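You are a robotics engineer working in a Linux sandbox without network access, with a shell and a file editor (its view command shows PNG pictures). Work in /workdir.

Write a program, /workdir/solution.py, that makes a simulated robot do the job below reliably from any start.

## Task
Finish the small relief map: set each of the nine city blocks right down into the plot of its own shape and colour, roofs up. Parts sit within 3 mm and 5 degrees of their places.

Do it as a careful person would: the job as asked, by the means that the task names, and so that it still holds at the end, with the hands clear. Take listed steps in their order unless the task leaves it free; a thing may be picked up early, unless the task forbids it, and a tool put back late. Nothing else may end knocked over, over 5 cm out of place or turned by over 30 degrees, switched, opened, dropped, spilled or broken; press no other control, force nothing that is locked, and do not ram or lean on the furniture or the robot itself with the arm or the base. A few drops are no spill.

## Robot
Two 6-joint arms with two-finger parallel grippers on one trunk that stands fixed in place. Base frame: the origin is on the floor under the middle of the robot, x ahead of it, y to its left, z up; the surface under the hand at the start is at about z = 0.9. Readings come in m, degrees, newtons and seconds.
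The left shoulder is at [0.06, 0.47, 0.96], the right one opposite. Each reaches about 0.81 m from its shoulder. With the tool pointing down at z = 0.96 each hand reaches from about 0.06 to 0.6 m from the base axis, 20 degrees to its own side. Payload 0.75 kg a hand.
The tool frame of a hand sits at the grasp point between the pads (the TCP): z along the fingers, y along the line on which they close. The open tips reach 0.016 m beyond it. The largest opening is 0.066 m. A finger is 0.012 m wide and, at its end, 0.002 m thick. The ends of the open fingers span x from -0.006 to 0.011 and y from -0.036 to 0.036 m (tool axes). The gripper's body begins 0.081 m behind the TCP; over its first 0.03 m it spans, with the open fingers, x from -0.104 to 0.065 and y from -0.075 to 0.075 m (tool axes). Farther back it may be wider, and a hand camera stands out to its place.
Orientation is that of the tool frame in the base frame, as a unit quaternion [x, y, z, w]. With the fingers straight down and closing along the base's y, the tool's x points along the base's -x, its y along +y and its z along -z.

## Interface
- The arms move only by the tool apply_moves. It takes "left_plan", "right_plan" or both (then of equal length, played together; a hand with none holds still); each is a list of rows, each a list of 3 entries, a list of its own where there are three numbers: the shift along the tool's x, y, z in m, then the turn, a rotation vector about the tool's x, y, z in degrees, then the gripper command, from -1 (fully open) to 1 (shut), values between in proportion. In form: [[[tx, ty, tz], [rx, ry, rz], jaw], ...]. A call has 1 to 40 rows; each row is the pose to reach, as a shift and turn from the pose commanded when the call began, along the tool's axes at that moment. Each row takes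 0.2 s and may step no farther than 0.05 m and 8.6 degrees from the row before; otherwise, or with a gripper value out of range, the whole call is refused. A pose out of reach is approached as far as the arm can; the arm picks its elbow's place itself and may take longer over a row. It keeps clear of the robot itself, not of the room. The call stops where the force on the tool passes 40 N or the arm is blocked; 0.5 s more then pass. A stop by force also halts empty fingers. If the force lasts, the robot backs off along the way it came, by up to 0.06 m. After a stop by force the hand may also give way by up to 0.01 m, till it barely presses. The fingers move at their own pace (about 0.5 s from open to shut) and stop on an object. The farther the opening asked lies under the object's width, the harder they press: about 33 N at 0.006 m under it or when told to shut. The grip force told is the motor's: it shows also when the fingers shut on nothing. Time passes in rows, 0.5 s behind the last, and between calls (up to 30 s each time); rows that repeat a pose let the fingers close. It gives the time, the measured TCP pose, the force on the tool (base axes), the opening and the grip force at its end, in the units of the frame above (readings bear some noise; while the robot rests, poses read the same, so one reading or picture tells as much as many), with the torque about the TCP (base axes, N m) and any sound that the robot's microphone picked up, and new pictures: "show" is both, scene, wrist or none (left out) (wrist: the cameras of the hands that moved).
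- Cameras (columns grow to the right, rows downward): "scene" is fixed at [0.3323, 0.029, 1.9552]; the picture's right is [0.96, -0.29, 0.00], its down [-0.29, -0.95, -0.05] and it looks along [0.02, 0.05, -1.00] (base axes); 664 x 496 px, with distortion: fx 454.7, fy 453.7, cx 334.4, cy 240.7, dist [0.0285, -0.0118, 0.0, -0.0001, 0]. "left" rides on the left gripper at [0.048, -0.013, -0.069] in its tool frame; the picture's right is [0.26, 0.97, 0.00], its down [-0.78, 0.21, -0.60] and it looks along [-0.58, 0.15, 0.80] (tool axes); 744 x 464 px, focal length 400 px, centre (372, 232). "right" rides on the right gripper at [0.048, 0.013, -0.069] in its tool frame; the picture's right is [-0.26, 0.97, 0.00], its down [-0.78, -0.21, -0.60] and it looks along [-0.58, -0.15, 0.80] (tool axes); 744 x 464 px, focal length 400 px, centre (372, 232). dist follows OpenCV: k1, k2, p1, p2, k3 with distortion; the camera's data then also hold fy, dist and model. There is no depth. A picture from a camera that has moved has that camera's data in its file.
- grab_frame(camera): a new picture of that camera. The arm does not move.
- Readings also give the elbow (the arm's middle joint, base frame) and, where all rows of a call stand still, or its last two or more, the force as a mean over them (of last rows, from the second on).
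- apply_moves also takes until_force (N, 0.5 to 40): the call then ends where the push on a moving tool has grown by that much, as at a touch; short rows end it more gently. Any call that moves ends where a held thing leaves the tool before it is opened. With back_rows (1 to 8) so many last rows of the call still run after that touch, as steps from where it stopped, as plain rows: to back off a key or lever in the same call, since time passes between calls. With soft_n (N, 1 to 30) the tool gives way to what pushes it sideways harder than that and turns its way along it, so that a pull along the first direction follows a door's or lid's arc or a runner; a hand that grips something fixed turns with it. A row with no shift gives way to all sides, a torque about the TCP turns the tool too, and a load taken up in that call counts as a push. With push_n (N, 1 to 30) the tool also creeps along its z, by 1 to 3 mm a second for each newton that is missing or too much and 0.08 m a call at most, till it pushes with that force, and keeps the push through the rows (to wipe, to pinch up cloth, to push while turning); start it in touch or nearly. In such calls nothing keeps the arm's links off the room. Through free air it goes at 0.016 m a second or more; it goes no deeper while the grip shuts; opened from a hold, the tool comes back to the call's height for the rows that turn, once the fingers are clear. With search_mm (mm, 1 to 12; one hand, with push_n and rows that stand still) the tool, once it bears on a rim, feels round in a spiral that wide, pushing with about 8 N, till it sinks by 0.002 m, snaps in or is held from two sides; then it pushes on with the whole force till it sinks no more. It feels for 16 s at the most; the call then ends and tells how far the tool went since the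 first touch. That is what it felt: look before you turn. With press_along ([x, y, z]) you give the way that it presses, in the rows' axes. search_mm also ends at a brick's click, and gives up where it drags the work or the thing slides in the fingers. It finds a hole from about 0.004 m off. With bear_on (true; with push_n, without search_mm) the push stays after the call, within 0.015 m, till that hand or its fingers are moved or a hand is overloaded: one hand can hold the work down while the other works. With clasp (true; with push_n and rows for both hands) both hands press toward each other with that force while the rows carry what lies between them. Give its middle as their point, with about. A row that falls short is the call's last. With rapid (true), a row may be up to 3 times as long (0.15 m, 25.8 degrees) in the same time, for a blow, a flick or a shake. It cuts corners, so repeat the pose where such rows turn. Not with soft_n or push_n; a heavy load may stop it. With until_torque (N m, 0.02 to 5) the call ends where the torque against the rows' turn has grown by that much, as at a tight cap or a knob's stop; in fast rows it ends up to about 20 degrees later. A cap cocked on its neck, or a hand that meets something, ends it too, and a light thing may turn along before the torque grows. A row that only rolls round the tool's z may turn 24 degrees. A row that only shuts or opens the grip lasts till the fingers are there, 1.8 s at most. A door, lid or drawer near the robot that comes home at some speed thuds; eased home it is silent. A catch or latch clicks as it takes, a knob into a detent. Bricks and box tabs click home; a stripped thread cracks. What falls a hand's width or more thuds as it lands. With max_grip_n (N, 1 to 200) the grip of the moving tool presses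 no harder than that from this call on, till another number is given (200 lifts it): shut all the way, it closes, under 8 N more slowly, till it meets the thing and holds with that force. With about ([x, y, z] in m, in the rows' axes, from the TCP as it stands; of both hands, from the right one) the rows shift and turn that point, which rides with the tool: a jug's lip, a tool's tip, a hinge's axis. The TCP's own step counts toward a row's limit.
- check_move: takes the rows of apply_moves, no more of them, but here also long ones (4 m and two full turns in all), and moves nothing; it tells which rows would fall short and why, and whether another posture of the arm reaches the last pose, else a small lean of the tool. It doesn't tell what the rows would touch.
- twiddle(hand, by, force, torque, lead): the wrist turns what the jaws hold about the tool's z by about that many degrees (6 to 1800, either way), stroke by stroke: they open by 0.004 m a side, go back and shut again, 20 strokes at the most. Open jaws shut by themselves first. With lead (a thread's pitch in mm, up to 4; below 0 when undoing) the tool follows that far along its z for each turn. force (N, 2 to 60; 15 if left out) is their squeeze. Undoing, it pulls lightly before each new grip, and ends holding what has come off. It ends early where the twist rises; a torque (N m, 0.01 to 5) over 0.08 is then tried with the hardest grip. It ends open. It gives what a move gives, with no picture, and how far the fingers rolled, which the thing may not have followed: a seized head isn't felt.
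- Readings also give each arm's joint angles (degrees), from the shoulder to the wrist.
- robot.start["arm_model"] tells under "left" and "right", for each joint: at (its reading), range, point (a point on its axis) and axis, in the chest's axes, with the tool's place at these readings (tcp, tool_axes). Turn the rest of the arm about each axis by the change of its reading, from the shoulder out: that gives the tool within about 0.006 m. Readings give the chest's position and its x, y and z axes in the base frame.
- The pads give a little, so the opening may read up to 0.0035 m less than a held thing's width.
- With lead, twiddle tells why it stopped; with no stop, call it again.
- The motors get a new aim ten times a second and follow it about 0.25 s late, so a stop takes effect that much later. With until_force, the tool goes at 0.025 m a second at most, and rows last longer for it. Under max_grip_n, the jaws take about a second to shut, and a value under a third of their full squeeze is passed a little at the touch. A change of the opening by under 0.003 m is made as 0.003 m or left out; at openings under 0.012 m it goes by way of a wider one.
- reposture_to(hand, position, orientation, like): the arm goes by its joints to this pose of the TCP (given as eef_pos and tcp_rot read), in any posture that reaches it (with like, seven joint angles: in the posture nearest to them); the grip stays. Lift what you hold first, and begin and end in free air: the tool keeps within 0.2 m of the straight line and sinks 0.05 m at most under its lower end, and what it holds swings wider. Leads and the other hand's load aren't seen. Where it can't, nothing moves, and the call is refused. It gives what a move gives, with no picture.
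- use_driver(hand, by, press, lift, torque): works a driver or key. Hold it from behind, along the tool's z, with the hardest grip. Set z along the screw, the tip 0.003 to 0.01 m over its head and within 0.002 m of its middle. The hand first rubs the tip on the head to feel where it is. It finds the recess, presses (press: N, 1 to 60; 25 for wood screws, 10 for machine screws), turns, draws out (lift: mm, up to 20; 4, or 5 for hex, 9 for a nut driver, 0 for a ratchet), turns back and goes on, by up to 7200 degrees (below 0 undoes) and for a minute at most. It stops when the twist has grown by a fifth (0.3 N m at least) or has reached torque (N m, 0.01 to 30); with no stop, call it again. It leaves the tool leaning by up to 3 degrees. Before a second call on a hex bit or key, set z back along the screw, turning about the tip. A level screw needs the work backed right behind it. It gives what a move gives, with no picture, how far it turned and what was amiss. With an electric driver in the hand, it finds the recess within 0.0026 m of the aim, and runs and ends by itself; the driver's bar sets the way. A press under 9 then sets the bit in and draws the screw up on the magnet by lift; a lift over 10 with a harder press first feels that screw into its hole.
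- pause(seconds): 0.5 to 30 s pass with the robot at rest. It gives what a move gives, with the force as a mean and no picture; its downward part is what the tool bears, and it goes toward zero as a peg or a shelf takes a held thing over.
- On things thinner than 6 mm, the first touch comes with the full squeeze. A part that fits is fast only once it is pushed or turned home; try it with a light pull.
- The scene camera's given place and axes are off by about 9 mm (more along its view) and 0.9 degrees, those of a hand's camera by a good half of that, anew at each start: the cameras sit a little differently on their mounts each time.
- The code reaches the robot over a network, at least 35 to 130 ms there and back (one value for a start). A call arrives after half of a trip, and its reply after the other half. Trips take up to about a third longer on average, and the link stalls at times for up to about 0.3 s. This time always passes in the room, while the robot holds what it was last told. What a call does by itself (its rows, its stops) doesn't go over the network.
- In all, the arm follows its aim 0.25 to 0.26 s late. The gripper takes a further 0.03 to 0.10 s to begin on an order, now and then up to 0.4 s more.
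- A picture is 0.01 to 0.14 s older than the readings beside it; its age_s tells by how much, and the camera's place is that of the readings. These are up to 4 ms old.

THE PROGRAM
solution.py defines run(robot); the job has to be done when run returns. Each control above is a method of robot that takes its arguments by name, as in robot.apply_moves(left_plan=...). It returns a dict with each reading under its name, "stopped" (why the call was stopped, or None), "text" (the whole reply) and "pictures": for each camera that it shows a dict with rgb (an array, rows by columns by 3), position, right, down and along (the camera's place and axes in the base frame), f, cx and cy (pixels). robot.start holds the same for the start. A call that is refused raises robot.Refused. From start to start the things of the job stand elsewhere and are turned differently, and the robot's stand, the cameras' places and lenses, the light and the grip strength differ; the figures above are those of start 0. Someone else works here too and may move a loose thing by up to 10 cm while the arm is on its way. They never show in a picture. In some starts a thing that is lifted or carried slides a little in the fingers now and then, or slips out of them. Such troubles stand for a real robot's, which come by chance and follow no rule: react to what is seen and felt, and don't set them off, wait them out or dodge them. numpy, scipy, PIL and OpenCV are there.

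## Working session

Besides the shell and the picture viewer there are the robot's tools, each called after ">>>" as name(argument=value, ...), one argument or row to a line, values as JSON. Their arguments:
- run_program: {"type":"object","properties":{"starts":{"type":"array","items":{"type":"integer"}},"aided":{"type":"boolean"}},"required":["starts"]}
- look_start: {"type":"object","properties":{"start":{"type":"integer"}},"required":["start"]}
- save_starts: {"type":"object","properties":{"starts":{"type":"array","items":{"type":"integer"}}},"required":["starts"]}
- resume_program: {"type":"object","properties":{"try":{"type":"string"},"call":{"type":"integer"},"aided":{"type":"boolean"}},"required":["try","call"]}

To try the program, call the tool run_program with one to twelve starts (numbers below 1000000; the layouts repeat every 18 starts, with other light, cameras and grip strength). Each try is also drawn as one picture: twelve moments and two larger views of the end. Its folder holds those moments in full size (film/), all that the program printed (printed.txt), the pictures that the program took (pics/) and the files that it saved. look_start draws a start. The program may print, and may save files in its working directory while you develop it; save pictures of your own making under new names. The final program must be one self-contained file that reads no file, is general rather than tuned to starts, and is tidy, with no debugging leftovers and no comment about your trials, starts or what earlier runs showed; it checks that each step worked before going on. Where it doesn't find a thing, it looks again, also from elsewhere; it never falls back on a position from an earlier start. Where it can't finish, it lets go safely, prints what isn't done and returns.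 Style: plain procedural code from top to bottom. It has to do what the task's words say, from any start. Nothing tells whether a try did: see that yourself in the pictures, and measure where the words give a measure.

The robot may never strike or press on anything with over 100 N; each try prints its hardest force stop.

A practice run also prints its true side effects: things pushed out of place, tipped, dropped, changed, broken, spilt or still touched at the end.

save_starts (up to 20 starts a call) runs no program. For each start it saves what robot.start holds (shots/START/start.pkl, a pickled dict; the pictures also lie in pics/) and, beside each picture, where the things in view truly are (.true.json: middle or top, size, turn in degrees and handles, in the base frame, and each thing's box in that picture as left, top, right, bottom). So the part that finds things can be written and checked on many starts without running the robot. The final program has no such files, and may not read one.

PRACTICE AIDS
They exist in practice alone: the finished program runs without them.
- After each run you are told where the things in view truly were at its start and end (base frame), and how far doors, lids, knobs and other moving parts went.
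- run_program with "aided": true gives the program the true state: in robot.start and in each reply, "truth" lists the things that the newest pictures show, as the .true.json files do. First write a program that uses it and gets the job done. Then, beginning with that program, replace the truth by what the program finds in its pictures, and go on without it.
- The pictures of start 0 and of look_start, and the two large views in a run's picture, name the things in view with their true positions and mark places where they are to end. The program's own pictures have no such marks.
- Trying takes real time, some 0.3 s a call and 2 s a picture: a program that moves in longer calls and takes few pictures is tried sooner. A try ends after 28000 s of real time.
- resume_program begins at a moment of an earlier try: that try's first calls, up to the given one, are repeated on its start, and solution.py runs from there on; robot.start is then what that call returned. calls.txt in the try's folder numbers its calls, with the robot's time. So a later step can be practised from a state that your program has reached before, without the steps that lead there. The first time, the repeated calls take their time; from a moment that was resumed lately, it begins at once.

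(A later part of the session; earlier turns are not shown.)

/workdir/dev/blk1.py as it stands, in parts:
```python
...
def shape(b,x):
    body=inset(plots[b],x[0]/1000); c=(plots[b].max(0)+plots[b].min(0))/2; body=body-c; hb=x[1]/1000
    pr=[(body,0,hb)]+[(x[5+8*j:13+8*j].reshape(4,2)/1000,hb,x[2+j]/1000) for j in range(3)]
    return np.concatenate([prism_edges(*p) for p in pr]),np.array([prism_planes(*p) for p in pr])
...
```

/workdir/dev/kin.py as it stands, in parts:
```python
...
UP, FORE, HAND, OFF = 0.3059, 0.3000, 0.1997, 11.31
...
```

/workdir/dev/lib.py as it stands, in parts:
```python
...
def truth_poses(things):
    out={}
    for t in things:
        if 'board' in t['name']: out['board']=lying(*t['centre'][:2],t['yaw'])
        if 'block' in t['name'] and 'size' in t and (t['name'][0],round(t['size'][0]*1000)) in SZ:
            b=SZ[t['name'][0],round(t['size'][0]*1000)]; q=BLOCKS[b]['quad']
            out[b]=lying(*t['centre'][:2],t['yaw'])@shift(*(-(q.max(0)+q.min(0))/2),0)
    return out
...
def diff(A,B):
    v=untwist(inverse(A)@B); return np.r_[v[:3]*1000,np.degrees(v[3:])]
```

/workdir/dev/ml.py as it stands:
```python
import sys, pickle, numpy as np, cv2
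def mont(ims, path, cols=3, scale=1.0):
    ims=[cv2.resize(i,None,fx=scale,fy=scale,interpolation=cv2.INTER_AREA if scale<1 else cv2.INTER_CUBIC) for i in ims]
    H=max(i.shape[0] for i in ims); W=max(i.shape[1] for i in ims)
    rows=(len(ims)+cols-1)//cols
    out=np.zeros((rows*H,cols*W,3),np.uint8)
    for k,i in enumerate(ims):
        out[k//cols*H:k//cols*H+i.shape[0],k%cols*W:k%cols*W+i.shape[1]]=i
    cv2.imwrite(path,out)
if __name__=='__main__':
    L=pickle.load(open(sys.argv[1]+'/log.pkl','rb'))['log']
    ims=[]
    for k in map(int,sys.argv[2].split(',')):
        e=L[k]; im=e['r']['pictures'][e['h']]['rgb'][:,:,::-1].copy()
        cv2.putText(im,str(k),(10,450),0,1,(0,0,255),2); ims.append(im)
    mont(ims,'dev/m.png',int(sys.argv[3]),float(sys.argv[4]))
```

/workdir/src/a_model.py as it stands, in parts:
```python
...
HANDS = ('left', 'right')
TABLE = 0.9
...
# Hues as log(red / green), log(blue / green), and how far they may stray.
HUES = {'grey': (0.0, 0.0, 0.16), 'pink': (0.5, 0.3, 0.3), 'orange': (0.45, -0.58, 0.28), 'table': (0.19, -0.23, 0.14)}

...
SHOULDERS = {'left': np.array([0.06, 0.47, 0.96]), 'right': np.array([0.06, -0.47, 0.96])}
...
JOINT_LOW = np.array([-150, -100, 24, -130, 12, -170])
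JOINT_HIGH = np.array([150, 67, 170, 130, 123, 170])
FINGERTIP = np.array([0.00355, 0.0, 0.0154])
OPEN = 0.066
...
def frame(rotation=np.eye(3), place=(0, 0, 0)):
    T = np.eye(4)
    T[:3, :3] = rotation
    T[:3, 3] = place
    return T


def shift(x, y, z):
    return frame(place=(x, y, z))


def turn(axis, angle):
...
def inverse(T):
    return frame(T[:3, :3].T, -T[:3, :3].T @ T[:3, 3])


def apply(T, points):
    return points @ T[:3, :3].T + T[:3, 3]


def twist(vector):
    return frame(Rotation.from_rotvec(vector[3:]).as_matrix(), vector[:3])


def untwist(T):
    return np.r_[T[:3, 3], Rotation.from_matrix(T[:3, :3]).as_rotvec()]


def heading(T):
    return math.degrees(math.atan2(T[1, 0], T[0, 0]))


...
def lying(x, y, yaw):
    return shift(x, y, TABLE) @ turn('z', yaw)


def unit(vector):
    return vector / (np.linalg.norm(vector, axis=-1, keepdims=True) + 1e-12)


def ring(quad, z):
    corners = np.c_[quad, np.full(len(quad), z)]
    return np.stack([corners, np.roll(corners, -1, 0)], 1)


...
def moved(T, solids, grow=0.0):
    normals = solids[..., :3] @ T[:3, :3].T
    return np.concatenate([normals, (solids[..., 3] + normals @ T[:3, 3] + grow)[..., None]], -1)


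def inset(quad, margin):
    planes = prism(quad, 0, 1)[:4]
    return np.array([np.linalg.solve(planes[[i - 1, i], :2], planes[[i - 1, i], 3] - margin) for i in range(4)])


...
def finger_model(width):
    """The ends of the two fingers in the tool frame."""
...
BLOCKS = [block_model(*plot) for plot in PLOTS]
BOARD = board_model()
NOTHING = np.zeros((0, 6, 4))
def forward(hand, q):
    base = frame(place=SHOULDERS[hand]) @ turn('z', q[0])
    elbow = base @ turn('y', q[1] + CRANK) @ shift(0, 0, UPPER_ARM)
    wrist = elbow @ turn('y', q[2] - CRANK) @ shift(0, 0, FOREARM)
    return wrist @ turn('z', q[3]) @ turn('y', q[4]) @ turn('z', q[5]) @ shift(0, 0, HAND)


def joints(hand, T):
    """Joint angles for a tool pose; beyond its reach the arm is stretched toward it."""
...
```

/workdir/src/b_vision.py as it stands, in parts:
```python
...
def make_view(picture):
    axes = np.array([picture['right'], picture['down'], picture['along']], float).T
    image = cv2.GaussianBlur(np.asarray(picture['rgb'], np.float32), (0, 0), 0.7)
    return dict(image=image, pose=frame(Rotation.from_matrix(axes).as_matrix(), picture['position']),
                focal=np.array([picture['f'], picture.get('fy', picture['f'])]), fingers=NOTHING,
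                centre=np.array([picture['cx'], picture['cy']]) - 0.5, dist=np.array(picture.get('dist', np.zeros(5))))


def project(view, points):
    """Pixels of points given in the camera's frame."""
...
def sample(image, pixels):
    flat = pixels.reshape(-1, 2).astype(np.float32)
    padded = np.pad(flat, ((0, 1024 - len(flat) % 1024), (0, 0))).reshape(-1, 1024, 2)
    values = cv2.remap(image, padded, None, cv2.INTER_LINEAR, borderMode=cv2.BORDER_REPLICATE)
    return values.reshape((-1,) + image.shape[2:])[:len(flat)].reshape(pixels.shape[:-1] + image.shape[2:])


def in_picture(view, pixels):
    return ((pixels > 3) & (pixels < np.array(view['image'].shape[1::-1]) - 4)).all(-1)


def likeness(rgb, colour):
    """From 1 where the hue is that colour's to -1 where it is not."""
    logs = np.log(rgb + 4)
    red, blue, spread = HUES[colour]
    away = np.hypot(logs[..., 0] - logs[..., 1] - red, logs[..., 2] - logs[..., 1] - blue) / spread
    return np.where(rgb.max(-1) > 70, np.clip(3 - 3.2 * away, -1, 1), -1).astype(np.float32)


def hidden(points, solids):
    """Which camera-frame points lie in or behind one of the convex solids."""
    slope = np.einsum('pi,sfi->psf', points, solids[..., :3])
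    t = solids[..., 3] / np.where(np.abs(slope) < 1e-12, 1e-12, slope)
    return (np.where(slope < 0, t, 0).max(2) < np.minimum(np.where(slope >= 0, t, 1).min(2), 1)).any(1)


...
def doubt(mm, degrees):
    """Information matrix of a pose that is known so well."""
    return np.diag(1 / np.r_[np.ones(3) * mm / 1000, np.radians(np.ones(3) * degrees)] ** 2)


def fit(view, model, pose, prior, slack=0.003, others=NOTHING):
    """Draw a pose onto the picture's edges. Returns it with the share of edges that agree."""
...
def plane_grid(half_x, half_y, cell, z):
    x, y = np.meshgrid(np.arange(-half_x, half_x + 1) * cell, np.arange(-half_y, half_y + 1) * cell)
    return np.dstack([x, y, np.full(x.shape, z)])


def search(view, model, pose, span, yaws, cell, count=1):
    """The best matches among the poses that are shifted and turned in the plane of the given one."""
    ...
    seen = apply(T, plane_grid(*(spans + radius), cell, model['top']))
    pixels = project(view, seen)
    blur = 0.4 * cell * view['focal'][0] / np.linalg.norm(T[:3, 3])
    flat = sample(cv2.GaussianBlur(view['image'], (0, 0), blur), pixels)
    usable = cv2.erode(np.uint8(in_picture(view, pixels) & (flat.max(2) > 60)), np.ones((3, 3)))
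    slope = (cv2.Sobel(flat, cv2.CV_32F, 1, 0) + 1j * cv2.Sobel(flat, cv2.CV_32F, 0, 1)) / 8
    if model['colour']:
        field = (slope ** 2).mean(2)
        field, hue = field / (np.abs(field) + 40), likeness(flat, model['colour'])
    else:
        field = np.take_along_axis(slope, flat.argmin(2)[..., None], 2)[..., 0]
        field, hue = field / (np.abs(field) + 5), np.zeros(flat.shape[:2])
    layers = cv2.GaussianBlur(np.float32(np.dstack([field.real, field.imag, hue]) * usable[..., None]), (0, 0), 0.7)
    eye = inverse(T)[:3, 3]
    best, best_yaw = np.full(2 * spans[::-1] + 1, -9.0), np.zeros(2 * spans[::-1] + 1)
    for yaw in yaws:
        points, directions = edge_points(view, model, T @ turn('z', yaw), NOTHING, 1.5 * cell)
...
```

View /workdir/dev/m.png

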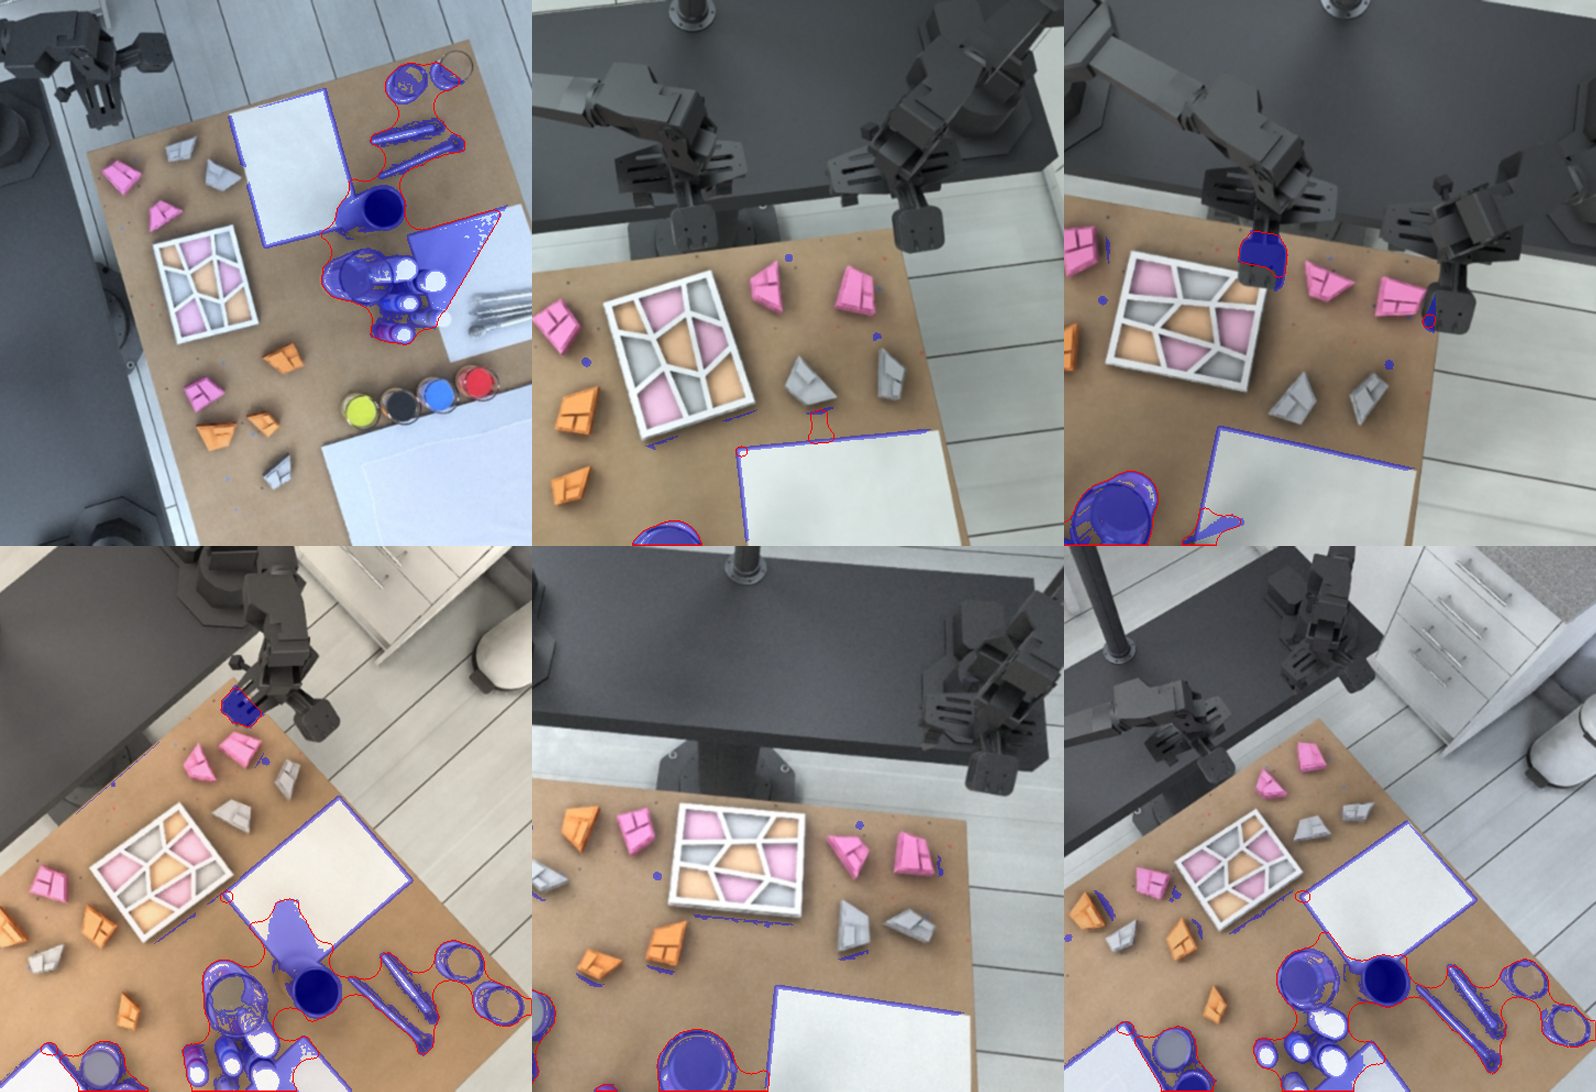

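```bash
cd /workdir; python - <<'E'
s=open('src/a_model.py').read()
s=s.replace(", 'table': (0.19, -0.23, 0.14)}","}")
open('src/a_model.py','w').write(s)
s=open('src/b_vision.py').read()
a=s.index('def likeness'); b=s.index('def hidden')
s=s[:a]+'''def hue_of(rgb):
    logs = np.log(rgb + 4)
    return logs[..., ::2] - logs[..., 1:2]


def likeness(rgb, hue):
    """From 1 where the colour has that hue to -1 where it has not."""
    away = np.linalg.norm(hue_of(rgb) - hue[:2], axis=-1) / hue[2]
    return np.where(rgb.max(-1) > 70, np.clip(3 - 3.2 * away, -1, 1), -1).astype(np.float32)


'''+s[b:]
s=s.replace("likeness(flat, model['colour'])","likeness(flat, HUES[model['colour']])")
open('src/b_vision.py','w').write(s)
E
cat > src/c_motion.py <<'E'


# ---------------------------------------------------------------- motion
# 'rig' holds the robot, its last reply and what is known of each arm. Poses are
# true ones: the joint offsets turn them into readings and back.

def make_rig(robot):
    rig = dict(robot=robot, reply=robot.start)
    for hand in HANDS:
        read = read_pose(rig, hand)
        mount = inverse(read) @ make_view(robot.start['pictures'][hand])['pose']
        rig[hand] = dict(command=read, offsets=np.zeros(6), mount=mount, opening=OPEN)
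    return rig


def read_pose(rig, hand):
    return frame(Rotation.from_quat(rig['reply'][hand + '_tcp_rot']).as_matrix(), rig['reply'][hand + '_eef_pos'])


def tool_pose(rig, hand):
    return forward(hand, joints(hand, read_pose(rig, hand)) + rig[hand]['offsets'])


def aim_of(rig, hand):
    return forward(hand, joints(hand, rig[hand]['command']) + rig[hand]['offsets'])


def raised(pose, height):
    return shift(0, 0, height) @ pose


def spin_between(hand, start, goal):
    """The turn about the upright from start to goal, by the way that the wrist's joint allows."""
    change = joints(hand, goal) - joints(hand, start)
    rough = change[0] - change[5]
    spin = heading(goal @ turn('z', 90)) - heading(start @ turn('z', 90))
    return rough + (spin - rough + 180) % 360 - 180


def line(start, goal, spin=0.0, step=0.03):
    """Poses from start to goal, one for each row."""
    rest = untwist(inverse(turn('z', spin) @ start) @ goal)[3:]
    way = goal[:3, 3] - start[:3, 3]
    count = 1 + int(max(np.linalg.norm(way) / step, (abs(spin) + math.degrees(np.linalg.norm(rest))) / (240 * step)))
    return [frame((turn('z', spin * part) @ start @ twist(np.r_[0, 0, 0, rest * part]))[:3, :3], start[:3, 3] + way * part)
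            for part in np.arange(1, count + 1) / count]


def play(rig, hand, path, **options):
    """Send poses to one arm. Returns whether it went through them all."""
    arm = rig[hand]
    jaw = float(np.clip(1 - 2 * arm['opening'] / OPEN, -1, 1))
    commands = [arm['command']]
    for pose in path:
        command = forward(hand, joints(hand, pose) - arm['offsets'])
        commands += line(commands[-1], command, step=0.035)
    for first in range(1, len(commands), 40):
        batch = commands[first:first + 40]
        steps = [untwist(inverse(arm['command']) @ command) for command in batch]
        rows = [[step[:3].tolist(), np.degrees(step[3:]).tolist(), jaw] for step in steps]
        rig['reply'] = rig['robot'].apply_moves(**{hand + '_plan': rows}, **options)
        if rig['reply']['stopped'] or 'out of reach' in rig['reply']['text']:
            arm['command'] = read_pose(rig, hand)
            return False
        arm['command'] = batch[-1]
    return True


def go(rig, hand, goals, step=0.03, **options):
    path = [aim_of(rig, hand)]
    for goal in goals:
        path += line(path[-1], goal, step=step)
    return play(rig, hand, path[1:] + path[-1:], **options)


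def nudge(rig, hand, goals, step=0.03, **options):
    """Like go, but the command keeps the lead that it has over the arm."""
    lead = inverse(tool_pose(rig, hand)) @ aim_of(rig, hand)
    return go(rig, hand, [goal @ lead for goal in goals], step, **options)


def settle(rig, hand, goal, points, across, upright, tries=10):
    """Creep up on the goal till the given tool-frame points lie that near their places."""
    for _ in range(tries):
        now = tool_pose(rig, hand)
        errors = apply(goal, points) - apply(now, points)
        if np.linalg.norm(errors[:, :2], axis=1).max() < across and abs(errors[:, 2].mean()) < upright:
            return True
        if not nudge(rig, hand, [now @ twist(0.8 * untwist(inverse(now) @ goal))]):
            return False
    return False


def set_opening(rig, hand, opening, **options):
    rig[hand]['opening'] = min(opening, OPEN)
    play(rig, hand, [aim_of(rig, hand)] * 3, **options)


def look(rig, hand):
    rig['reply'] = rig['robot'].grab_frame(camera=hand)
    view = make_view(rig['reply']['pictures'][hand])
    view['pose'] = tool_pose(rig, hand) @ rig[hand]['mount']
    view['fingers'] = moved(inverse(rig[hand]['mount']), finger_model(rig['reply'][hand + '_width'])['solids'], 0.001)
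    return view
E
cat > src/d_plan.py <<'E'


# ---------------------------------------------------------------- planning
# 'world' holds the board's pose, the poses of the blocks that are not yet set,
# the set of those that are, and maps of the table.

def box_points(xs, ys, zs):
    return np.array([[x, y, z] for x in xs for y in ys for z in zs]) / 1000


HAND_POINTS = np.concatenate([
    box_points((-104, -80, -55), (-23, 0, 23), (-90, -135)), box_points((-32, 0, 32), (-76, -40, 0, 40, 76), (-78, -115)),
    box_points((35, 65), (-28, 0, 28), (-58, -95)), box_points((-20, 20), (-55, -30, 30, 55), (-40,)),
    box_points((-40, 40), (-40, 40), (-160, -210))])
TILTS = (20, 10, 0, -10, -20, -28, -35, -40)
GRIP_DEPTH = 0.009
MAP_CELL = 0.004
MAP_POINTS = plane_grid(150, 210, MAP_CELL, TABLE) + [0.45, 0, 0]


def pointing(place, yaw, tilt):
    """A tool pose with the fingers down; a negative tilt makes the camera look more steeply."""
    return frame(place=place) @ turn('z', yaw) @ turn('y', 180 - tilt)


def grasps_of(block):
    """Tool poses on the pair of sides that is nearest to parallel and fits between the fingers."""
    sides, choices = block['solids'][0, :4], []
    for a, b in (sides[[0, 2]], sides[[1, 3]]):
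        across = unit(a[:2] - b[:2])
        reach_a, reach_b = a[3] / (a[:2] @ across), b[3] / (b[:2] @ across)
        if reach_a - reach_b < OPEN - 0.011:
            choices.append((a[:2] @ b[:2], reach_a - reach_b, across * (reach_a + reach_b) / 2, across))
    _, width, middle, across = min(choices, key=lambda choice: choice[0])
    yaw, grasps = math.degrees(math.atan2(-across[0], across[1])), []
    for flip in (0, 180):
        for tilt in TILTS:
            height = block['top'] - GRIP_DEPTH + 0.004 * abs(math.sin(math.radians(tilt)))
            pose = pointing([*middle, height], yaw + flip, tilt) @ shift(*-FINGERTIP)
            grasps.append(dict(pose=pose, width=width, tilt=tilt, cost=((tilt + 8) / 25) ** 2))
    return grasps


GRASPS = [grasps_of(block) for block in BLOCKS]


def map_cells(points):
    cells = ((points[:, :2] - MAP_POINTS[0, 0, :2]) / MAP_CELL).round().astype(np.int32)
    return np.clip(cells, 0, np.array(MAP_POINTS.shape[1::-1]) - 1)


def disc(radius):
    return cv2.getStructuringElement(cv2.MORPH_ELLIPSE, (2 * radius + 1, 2 * radius + 1))


def things(world, but=None):
    """(model, pose) of the board and of every block whose place is known."""
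    poses = {**world['loose'], **{index: world['board'] @ BLOCKS[index]['seat'] for index in world['seated']}}
    return [(BOARD, world['board'])] + [(BLOCKS[index], pose) for index, pose in poses.items() if index != but]


def solids_of(world, but=None):
    return np.concatenate([NOTHING] + [moved(pose, model['solids']) for model, pose in things(world, but)[1:]])


def map_known(world, but=None):
    """Heights of the board and the blocks."""
    heights = np.zeros(MAP_POINTS.shape[:2], np.float32)
    for model, pose in things(world, but):
        corners = apply(pose, model['edges'][:, 0])
        patch = cv2.fillConvexPoly(np.zeros_like(heights), cv2.convexHull(map_cells(corners)), corners[:, 2].max() - TABLE)
        heights = np.maximum(heights, patch)
    world['known'] = cv2.dilate(heights, disc(1))


def map_clutter(world, view):
    """From the scene picture: where the table is bare, and how high other things on it may reach."""
    image, to_camera = view['image'], inverse(view['pose'])
    around = np.concatenate([np.linspace(*side, 30) for side in ring(inset(BOARD['quad'], -0.03), 0)])
    hue = np.r_[np.median(hue_of(sample(image, project(view, apply(to_camera @ world['board'], around)))), 0), 0.15]
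    like_table = likeness(image, hue)
    table = cv2.morphologyEx(np.uint8(like_table > 0), cv2.MORPH_OPEN, disc(4))
    top = cv2.fillConvexPoly(np.zeros_like(table), cv2.convexHull(cv2.findNonZero(table)), 1)
    logs = np.log(image + 20)
    sharp = np.hypot(cv2.Sobel(logs, cv2.CV_32F, 1, 0), cv2.Sobel(logs, cv2.CV_32F, 0, 1)).max(2) > 0.32
    paper = (likeness(image, HUES['grey']) > -0.5) & (image.min(2) > np.median(image[table > 0].max(1)))
    ours = np.zeros_like(table)
    for model, pose in things(world):
        cv2.fillConvexPoly(ours, cv2.convexHull(np.int32(project(view, apply(to_camera @ pose, model['edges'][:, 0])))), 1)
    ours = cv2.dilate(ours, disc(9))
    busy = np.uint8(sharp | ~((like_table > -0.9) | paper)) & cv2.erode(top, disc(3)) & (1 - ours)
    _, labels, stats, _ = cv2.connectedComponentsWithStats(busy)
    busy &= stats[labels, cv2.CC_STAT_AREA] > 80
    solid = cv2.morphologyEx(cv2.morphologyEx(busy, cv2.MORPH_CLOSE, disc(14)), cv2.MORPH_OPEN, disc(6))
    standing, heights = 1, np.zeros(MAP_POINTS.shape[:2], np.float32)
    for z in np.arange(0.02, 0.2, 0.02):
        standing &= sample(solid, project(view, apply(to_camera, MAP_POINTS + [0, 0, z])))
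        heights += 0.022 * standing
    world['clutter'] = cv2.dilate(heights, disc(4))
    pixels = project(view, apply(to_camera, MAP_POINTS))
    world['bare'] = sample(top & (1 - (solid | busy)), pixels) & in_picture(view, pixels)


def strain(rig, hand, pose):
    """How near the arm is to its limits in this pose; infinite beyond them."""
    q = joints(hand, pose) - rig[hand]['offsets']
    room = np.minimum(q - JOINT_LOW, JOINT_HIGH - q)
    return math.inf if room.min() < 0 else float((np.maximum(1 - room / [10, 10, 22, 40, 14, 10], 0) ** 2).sum() * 2)


def hindrance(world, pose):
    """Infinite where the hand's body meets the table, the board or a block; high where it may meet something else."""
    points = apply(pose, HAND_POINTS)
    column, row = map_cells(points).T
    heights = points[:, 2] - TABLE
    if (heights < world['known'][row, column] + 0.008).any():
        return math.inf
    return 1.5 * float((heights < world['clutter'][row, column]).sum())


def work_cost(rig, world, hand, pose):
    """What it takes to work at this pose and to come to it from above."""
    cost = max(strain(rig, hand, pose), strain(rig, hand, raised(pose, 0.04)))
    return cost + hindrance(world, pose) if cost < math.inf else cost


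def standpoints(rig, world, hand, point, distance):
    """Tool poses from which the camera sees the point between the fingers, the best first."""
    sight = apply(rig[hand]['mount'], np.array([0, -0.15 * distance, distance]))
    poses = [((tilt + 35) / 40, pointing(point, yaw, tilt) @ shift(*-sight))
             for yaw in range(0, 360, 20) for tilt in (10, -5, -20, -35)]
    costs = [(cost + strain(rig, hand, pose) + hindrance(world, pose), pose) for cost, pose in poses]
    return sorted([entry for entry in costs if entry[0] < math.inf], key=lambda entry: entry[0])


def route(rig, world, hand, start, goal):
    """Poses from start to goal, by a way that stays within reach and clear of things."""
    spin, best = spin_between(hand, start, goal), (math.inf, None)
    middle = (start[:3, 3] + goal[:3, 3]) / 2
    ways = [(0.0, [(goal, spin)])]
    for radius in (0.43, 0.36, 0.5):
        for rise in (0.0, 0.06, 0.14):
            via = np.r_[SHOULDERS[hand][:2] + radius * unit(middle[:2] - SHOULDERS[hand][:2]), middle[2] + rise]
            before, after = frame(start[:3, :3], via), frame(goal[:3, :3], via)
            ways.append((1 + 20 * rise, [(frame((turn('z', spin / 2) @ start)[:3, :3], via), spin / 2), (goal, spin / 2)]))
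            ways.append((1.5 + 20 * rise, [(before, 0), (after, spin), (goal, 0)]))
    for cost, legs in sorted(ways, key=lambda way: way[0]):
        if cost > best[0]:
            break
        path = [start]
        for pose, part in legs:
            path += line(path[-1], pose, part)
        q = np.array([joints(hand, pose) - rig[hand]['offsets'] for pose in path])
        cost += 5 * max(np.maximum(JOINT_LOW - q, q - JOINT_HIGH).max() - 2, 0) + max(np.abs(np.diff(q, axis=0)).max() - 20, 0)
        cost += max(min(hindrance(world, pose), 40) for pose in path[1:])
        best = min(best, (cost, path[1:]), key=lambda entry: entry[0])
    return best[1]


def travel(rig, world, hand, goal, height=0.985):
    """Up to the height, across, and down to the goal."""
    start = aim_of(rig, hand)
    first, last = (raised(pose, max(height - pose[2, 3], 0)) for pose in (start, goal))
    path = line(start, first) + route(rig, world, hand, first, last) + line(last, goal)
    return play(rig, hand, path + [goal])


def rest_pose(hand):
    return pointing([0.2, 1.06 * SHOULDERS[hand][1], 1.15], 0, 0)


def grasp_costs(rig, world, index, pose, allowed=None):
    """Cost of each (hand, grasp number) with the block at this pose."""
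    allowed = allowed or [(hand, number) for hand in HANDS for number in range(len(GRASPS[index]))]
    costs = {(hand, number): work_cost(rig, world, hand, pose @ GRASPS[index][number]['pose']) for hand, number in allowed}
    return {key: cost + GRASPS[index][key[1]]['cost'] for key, cost in costs.items() if cost < math.inf}


def cheapest(first, second):
    return min([(first[key] + second[key], key) for key in first if key in second], default=(math.inf, None))


def plan_block(rig, world, index):
    """(cost, hand, grasp, where to put the block down on the way or None) for the next carry of a block."""
    map_known(world, but=index)
    picks = grasp_costs(rig, world, index, world['loose'][index])
    places = grasp_costs(rig, world, index, world['board'] @ BLOCKS[index]['seat'])
    cost, key = cheapest(picks, places)
    best = (cost, key, None)
    if picks and places and cost > 4 + min(picks.values()) + min(places.values()):
        free = cv2.distanceTransform(np.uint8(world['bare'] & (world['known'] == 0)), cv2.DIST_L2, 5) * MAP_CELL
        spots = MAP_POINTS[::4, ::4][free[::4, ::4] > np.linalg.norm(BLOCKS[index]['quad'], axis=1).max() + 0.012]
        hands = [min(costs, key=costs.get)[0] for costs in (picks, places)]
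        far = np.max([np.abs(np.linalg.norm(spots[:, :2] - SHOULDERS[hand][:2], axis=1) - 0.43) for hand in hands], 0)
        for x, y, _ in spots[np.argsort(far)[:10]]:
            for yaw in range(0, 360, 20):
                pose = lying(x, y, yaw)
                costs = grasp_costs(rig, world, index, pose, list({**picks, **places}))
                cost, key = cheapest(picks, costs)
                cost += 4 + cheapest(costs, places)[0]
                best = min(best, (cost, key, pose), key=lambda entry: entry[0])
    cost, key, stop = best
    return (cost, key[0], GRASPS[index][key[1]], stop) if key else (math.inf, None, None, None)
E
cat > dev/t_plan.py <<'E'
exec(open('/workdir/dev/lib.py').read())
class R: pass
ims=[]
for s in range(18):
    st=pickle.load(open(f'shots/{s}/start.pkl','rb')); tr=truth_poses(json.load(open(f'shots/{s}/pics/000_scene.true.json'))['things'])
    v=make_view(st['pictures']['scene']); rb=R(); rb.start=st; rig=make_rig(rb)
    c=search(v,BOARD,tr['board'],0.04,range(-4,5,2),0.003); T,sup=fit(v,BOARD,c[0][1],doubt([5,5,3],[.3,.3,3]),0.005)
    v['pose']=tr['board']@inverse(lying(*T[:2,3],heading(T)))@v['pose']
    world=dict(board=tr.pop('board'),loose=tr,seated=set()); map_clutter(world,v); t0=time.time(); line_=''
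    ims.append(np.uint8(np.dstack([world['clutter']*1200,world['bare']*80,world['bare']*0]))[::-1].copy())
    n=0
    while world['loose'] and n<20:
        n+=1
        plans={b:plan_block(rig,world,b) for b in world['loose']}
        b=min(plans,key=lambda b:plans[b][0]); cost,h,g,stop=plans[b]
        if h is None: line_+=' FAIL '+str(list(plans)); break
        line_+=' %d%s%d(%.1f)%s'%(b,h[0].upper(),g['tilt'],cost,'' if stop is None else '->(%.2f,%.2f)'%tuple(stop[:2,3]))
        if stop is None: world['seated'].add(b); del world['loose'][b]
        else: world['loose'][b]=stop
    print(s,'%.0fs'%(time.time()-t0),line_,flush=True)
mont(ims,'dev/m.png',6,0.9)
E
python dev/t_plan.py
```

```text
0 3s  7L-10(0.0) 8R-10(0.0) 3L-10(0.0) 4R-20(0.5) 1L-20(0.5) 5L-20(0.7) 6R-28(1.3) 2R-10(4.3)->(0.39,-0.20) 2R-10(0.2) 0R-10(5.3)->(0.30,-0.14) 0L-28(1.3)
1 2s  8R-10(0.0) 4R-10(0.0) 0R-10(0.0) 2R-20(0.9) 3L-35(3.3) 1L-10(4.3)->(0.36,0.04) 1R-10(0.3) 5L0(4.7)->(0.35,0.04) 5R-20(0.5) FAIL [6, 7]
2 7s  8R-10(0.0) 4R-10(0.0) 0R-10(0.0) 2R-10(0.0) 6R-35(3.8) 1L-10(4.2)->(0.38,0.02) 1R-10(0.2) 3L-10(4.2)->(0.38,0.02) 3R-10(0.2) 5L0(4.4)->(0.38,0.02) 5R-10(0.2) 7L-20(4.6)->(0.31,0.06) 7R-10(0.0)
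3 5s  0R-10(0.0) 6R-10(0.0) 4R0(0.2) 1R0(0.3) 8R-20(0.5) 2R-20(0.5) 3L-10(4.0)->(0.30,0.01) 3R-10(0.0) 7L-10(4.2)->(0.30,0.01) 7R0(0.2) 5L-20(5.3)->(0.30,0.01) 5R-20(0.5)
4 2s  8R-10(0.0) 4R-10(0.0) 2R-10(0.0) 0R-10(0.4) 7L-20(1.0) 3L-28(2.1) 1R10(3.9) 5L-10(4.4)->(0.30,0.07) 5R-10(0.3) FAIL [6]
5 4s  8R-10(0.0) 2R-10(0.0) 4R-10(0.0) 7L-20(0.5) 6R-20(0.7) 3L-35(2.3) 0R-35(2.3) 5L-10(4.0)->(0.30,0.04) 5R-10(0.0) 1L-10(4.5)->(0.30,0.06) 1R-20(0.5)
6 7s  8R-10(0.0) 4R-10(0.0) 3L-20(0.5) 0R-28(1.3) 6R-10(3.9) 7L-10(4.5)->(0.47,0.14) 7L-20(0.5) 2R-20(5.7)->(0.49,-0.47) 2R-10(0.0) 1L-10(6.3)->(0.35,0.14) 1R-35(2.3) 5L-10(6.4)->(0.35,0.14) 5R-35(2.3)
7 2s  6R-10(0.0) 8R-10(0.0) 4R-10(0.0) 0R-10(0.0) 2R-10(0.0) 1R-10(0.1) 7L-35(2.6) 3R-40(3.3) 5L-10(4.0)->(0.30,0.04) 5R-10(0.0)
8 4s  8R-10(0.0) 4R-10(0.0) 2R-10(0.0) 1R-20(0.7) 0R-35(2.3) 7L-35(2.8) 3L-10(4.0)->(0.33,0.02) 3R-10(0.0) 5L-10(4.0)->(0.33,0.02) 5R-10(0.0) 6R-28(7.3)
9 2s  7L-10(0.0) 8R-10(0.0) 3L-10(0.0) 5L-28(1.4) 1L-28(1.4) 4R-35(2.7) 0R-10(7.2)->(0.39,-0.14) 0L-35(3.1) 6R-40(19.9)->(0.39,-0.14) 6R-35(3.0) FAIL [2]
10 5s  8R-10(0.0) 4R-10(0.0) 2R-10(0.0) 1R-28(1.3) 0R-28(2.0) 3L-10(4.5)->(0.35,0.06) 3R-20(0.5) 5L-10(4.6)->(0.35,0.06) 5R-20(0.5) 7L-28(6.3)->(0.36,0.07) 7R-20(0.5) FAIL [6]
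11 2s  4R-10(0.0) 0R-10(0.0) 2R-10(0.0) 5L-10(0.1) 8R-20(0.6) 7L-10(1.7) 1L-35(3.0) 6R-35(3.4) 3L-40(4.3)
12 3s  8R-10(0.0) 4R-10(0.0) 0R-10(0.0) 2R-28(1.5) 3L-35(2.4) 1L-10(4.5)->(0.35,0.04) 1R-20(0.5) 5L-10(4.5)->(0.35,0.04) 5R-20(0.5) 7L-20(5.2)->(0.35,0.04) 7R-10(0.1) 6R-40(50.0)
13 6s  8R-10(0.0) 4R-10(0.0) 0R-10(0.0) 2R-10(0.0) 6R-28(1.3) 3L-28(2.9) 1L-10(4.0)->(0.33,0.04) 1R-10(0.0) 5L-10(4.0)->(0.33,0.04) 5R-10(0.0) 7L-20(4.5)->(0.33,0.04) 7R-10(0.0)
14 3s  8R-10(0.0) 2R-10(0.1) 4R-10(0.3) 7L-20(0.7) 3L-28(1.4) 6R-28(1.7) 0R-35(3.3) 1L-10(5.8)->(0.36,0.12) 1R-28(1.7) 5L-10(5.4)->(0.35,0.12) 5R-28(1.4)
15 2s  0R-10(0.0) 2R-10(0.0) 4R0(0.2) 8R-28(1.3) 1R-20(2.4) 3L-10(4.5)->(0.39,0.04) 3R-20(0.5) FAIL [6, 7, 5]
16 4s  8R-10(0.0) 4R-10(0.0) 2R-10(0.0) 6R-10(0.1) 7L-20(0.5) 3L-20(0.7) 0R-28(1.3) 1L-10(4.5)->(0.30,0.09) 1R-20(0.5) 5L-10(4.5)->(0.30,0.09) 5R-20(0.5)
17 3s  6R-10(0.0) 8R-10(0.0) 4R-10(0.0) 0R-20(0.5) 7L-28(1.3) 3L-28(1.4) 2R20(2.5) 1L-10(5.1)->(0.36,0.09) 1R-20(1.1) 5L-20(5.1)->(0.35,0.09) 5R-20(0.6)
```

```bash
cd /workdir; cat > dev/t.py <<'E'
exec(open('/workdir/dev/lib.py').read())
for s in range(18):
    tr=truth_poses(json.load(open(f'shots/{s}/pics/000_scene.true.json'))['things']); B=tr.pop('board'); out=''
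    for b in range(9):
        if b not in tr: continue
        for name,P in (('pick',tr[b]),('place',B@BLOCKS[b]['seat'])):
            best=min((np.linalg.norm((P@g['pose']@shift(0,0,-HAND))[:3,3]-SHOULDERS[h]),h,g['tilt']) for h in HANDS for g in GRASPS[b])
            if best[0]>0.575:
                h=best[1]; r=(P[:3,3]-SHOULDERS[h])[:2]; y=(P@GRASPS[b][0]['pose'])[:2,1]
                out+=' | %d %s %s w%.3f t%d r%.3f ang%.0f (%.2f,%.2f)'%(b,name,h[0],best[0],best[2],np.linalg.norm(r),np.degrees(np.arcsin(abs(unit(r)@y))),*P[:2,3])
    print(s,B[:2,3],round(heading(B)),out)
for el in (14,16,18,20,24,30): print(el, np.linalg.norm((forward('left',[0,40,el,0,90,0])@shift(0,0,-HAND))[:3,3]-SHOULDERS['left']))
E
python dev/t.py
```

```text
0 [0.4  0.03] -92 
1 [ 0.45 -0.1 ] 10  | 6 pick r w0.596 t-40 r0.590 ang80 (0.62,-0.28) | 7 pick r w0.592 t-40 r0.718 ang13 (0.52,0.08)
2 [ 0.4  -0.16] -91 
3 [ 0.41 -0.14] -174 
4 [ 0.39 -0.1 ] -90  | 6 pick r w0.604 t-40 r0.589 ang84 (0.63,-0.30)
5 [ 0.44 -0.05] -95 
6 [ 0.42 -0.06] -102 
7 [ 0.37 -0.14] -86 
8 [ 0.41 -0.15] -94 
9 [0.45 0.04] -89  | 2 pick r w0.597 t-40 r0.679 ang45 (0.60,-0.06) | 6 pick r w0.586 t-40 r0.660 ang47 (0.65,-0.17)
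10 [ 0.47 -0.1 ] -92  | 6 pick r w0.618 t-40 r0.629 ang74 (0.67,-0.30)
11 [ 0.4  -0.04] 165 
12 [ 0.47 -0.11] 0  | 6 pick r w0.580 t-40 r0.608 ang66 (0.65,-0.32)
13 [ 0.38 -0.11] 5 
14 [ 0.45 -0.05] -88 
15 [ 0.47 -0.14] 88  | 5 pick l w0.602 t-40 r0.600 ang79 (0.55,0.13) | 6 pick r w0.648 t-20 r0.627 ang88 (0.67,-0.33) | 7 pick r w0.597 t-40 r0.713 ang22 (0.58,0.02)
16 [ 0.43 -0.06] -97 
17 [ 0.4  -0.09] -101 
14 0.6057330797104404
16 0.6053926477833109
18 0.6048678249368291
20 0.6041587710828383
24 0.6021888906083624
30 0.5978595589043825
```

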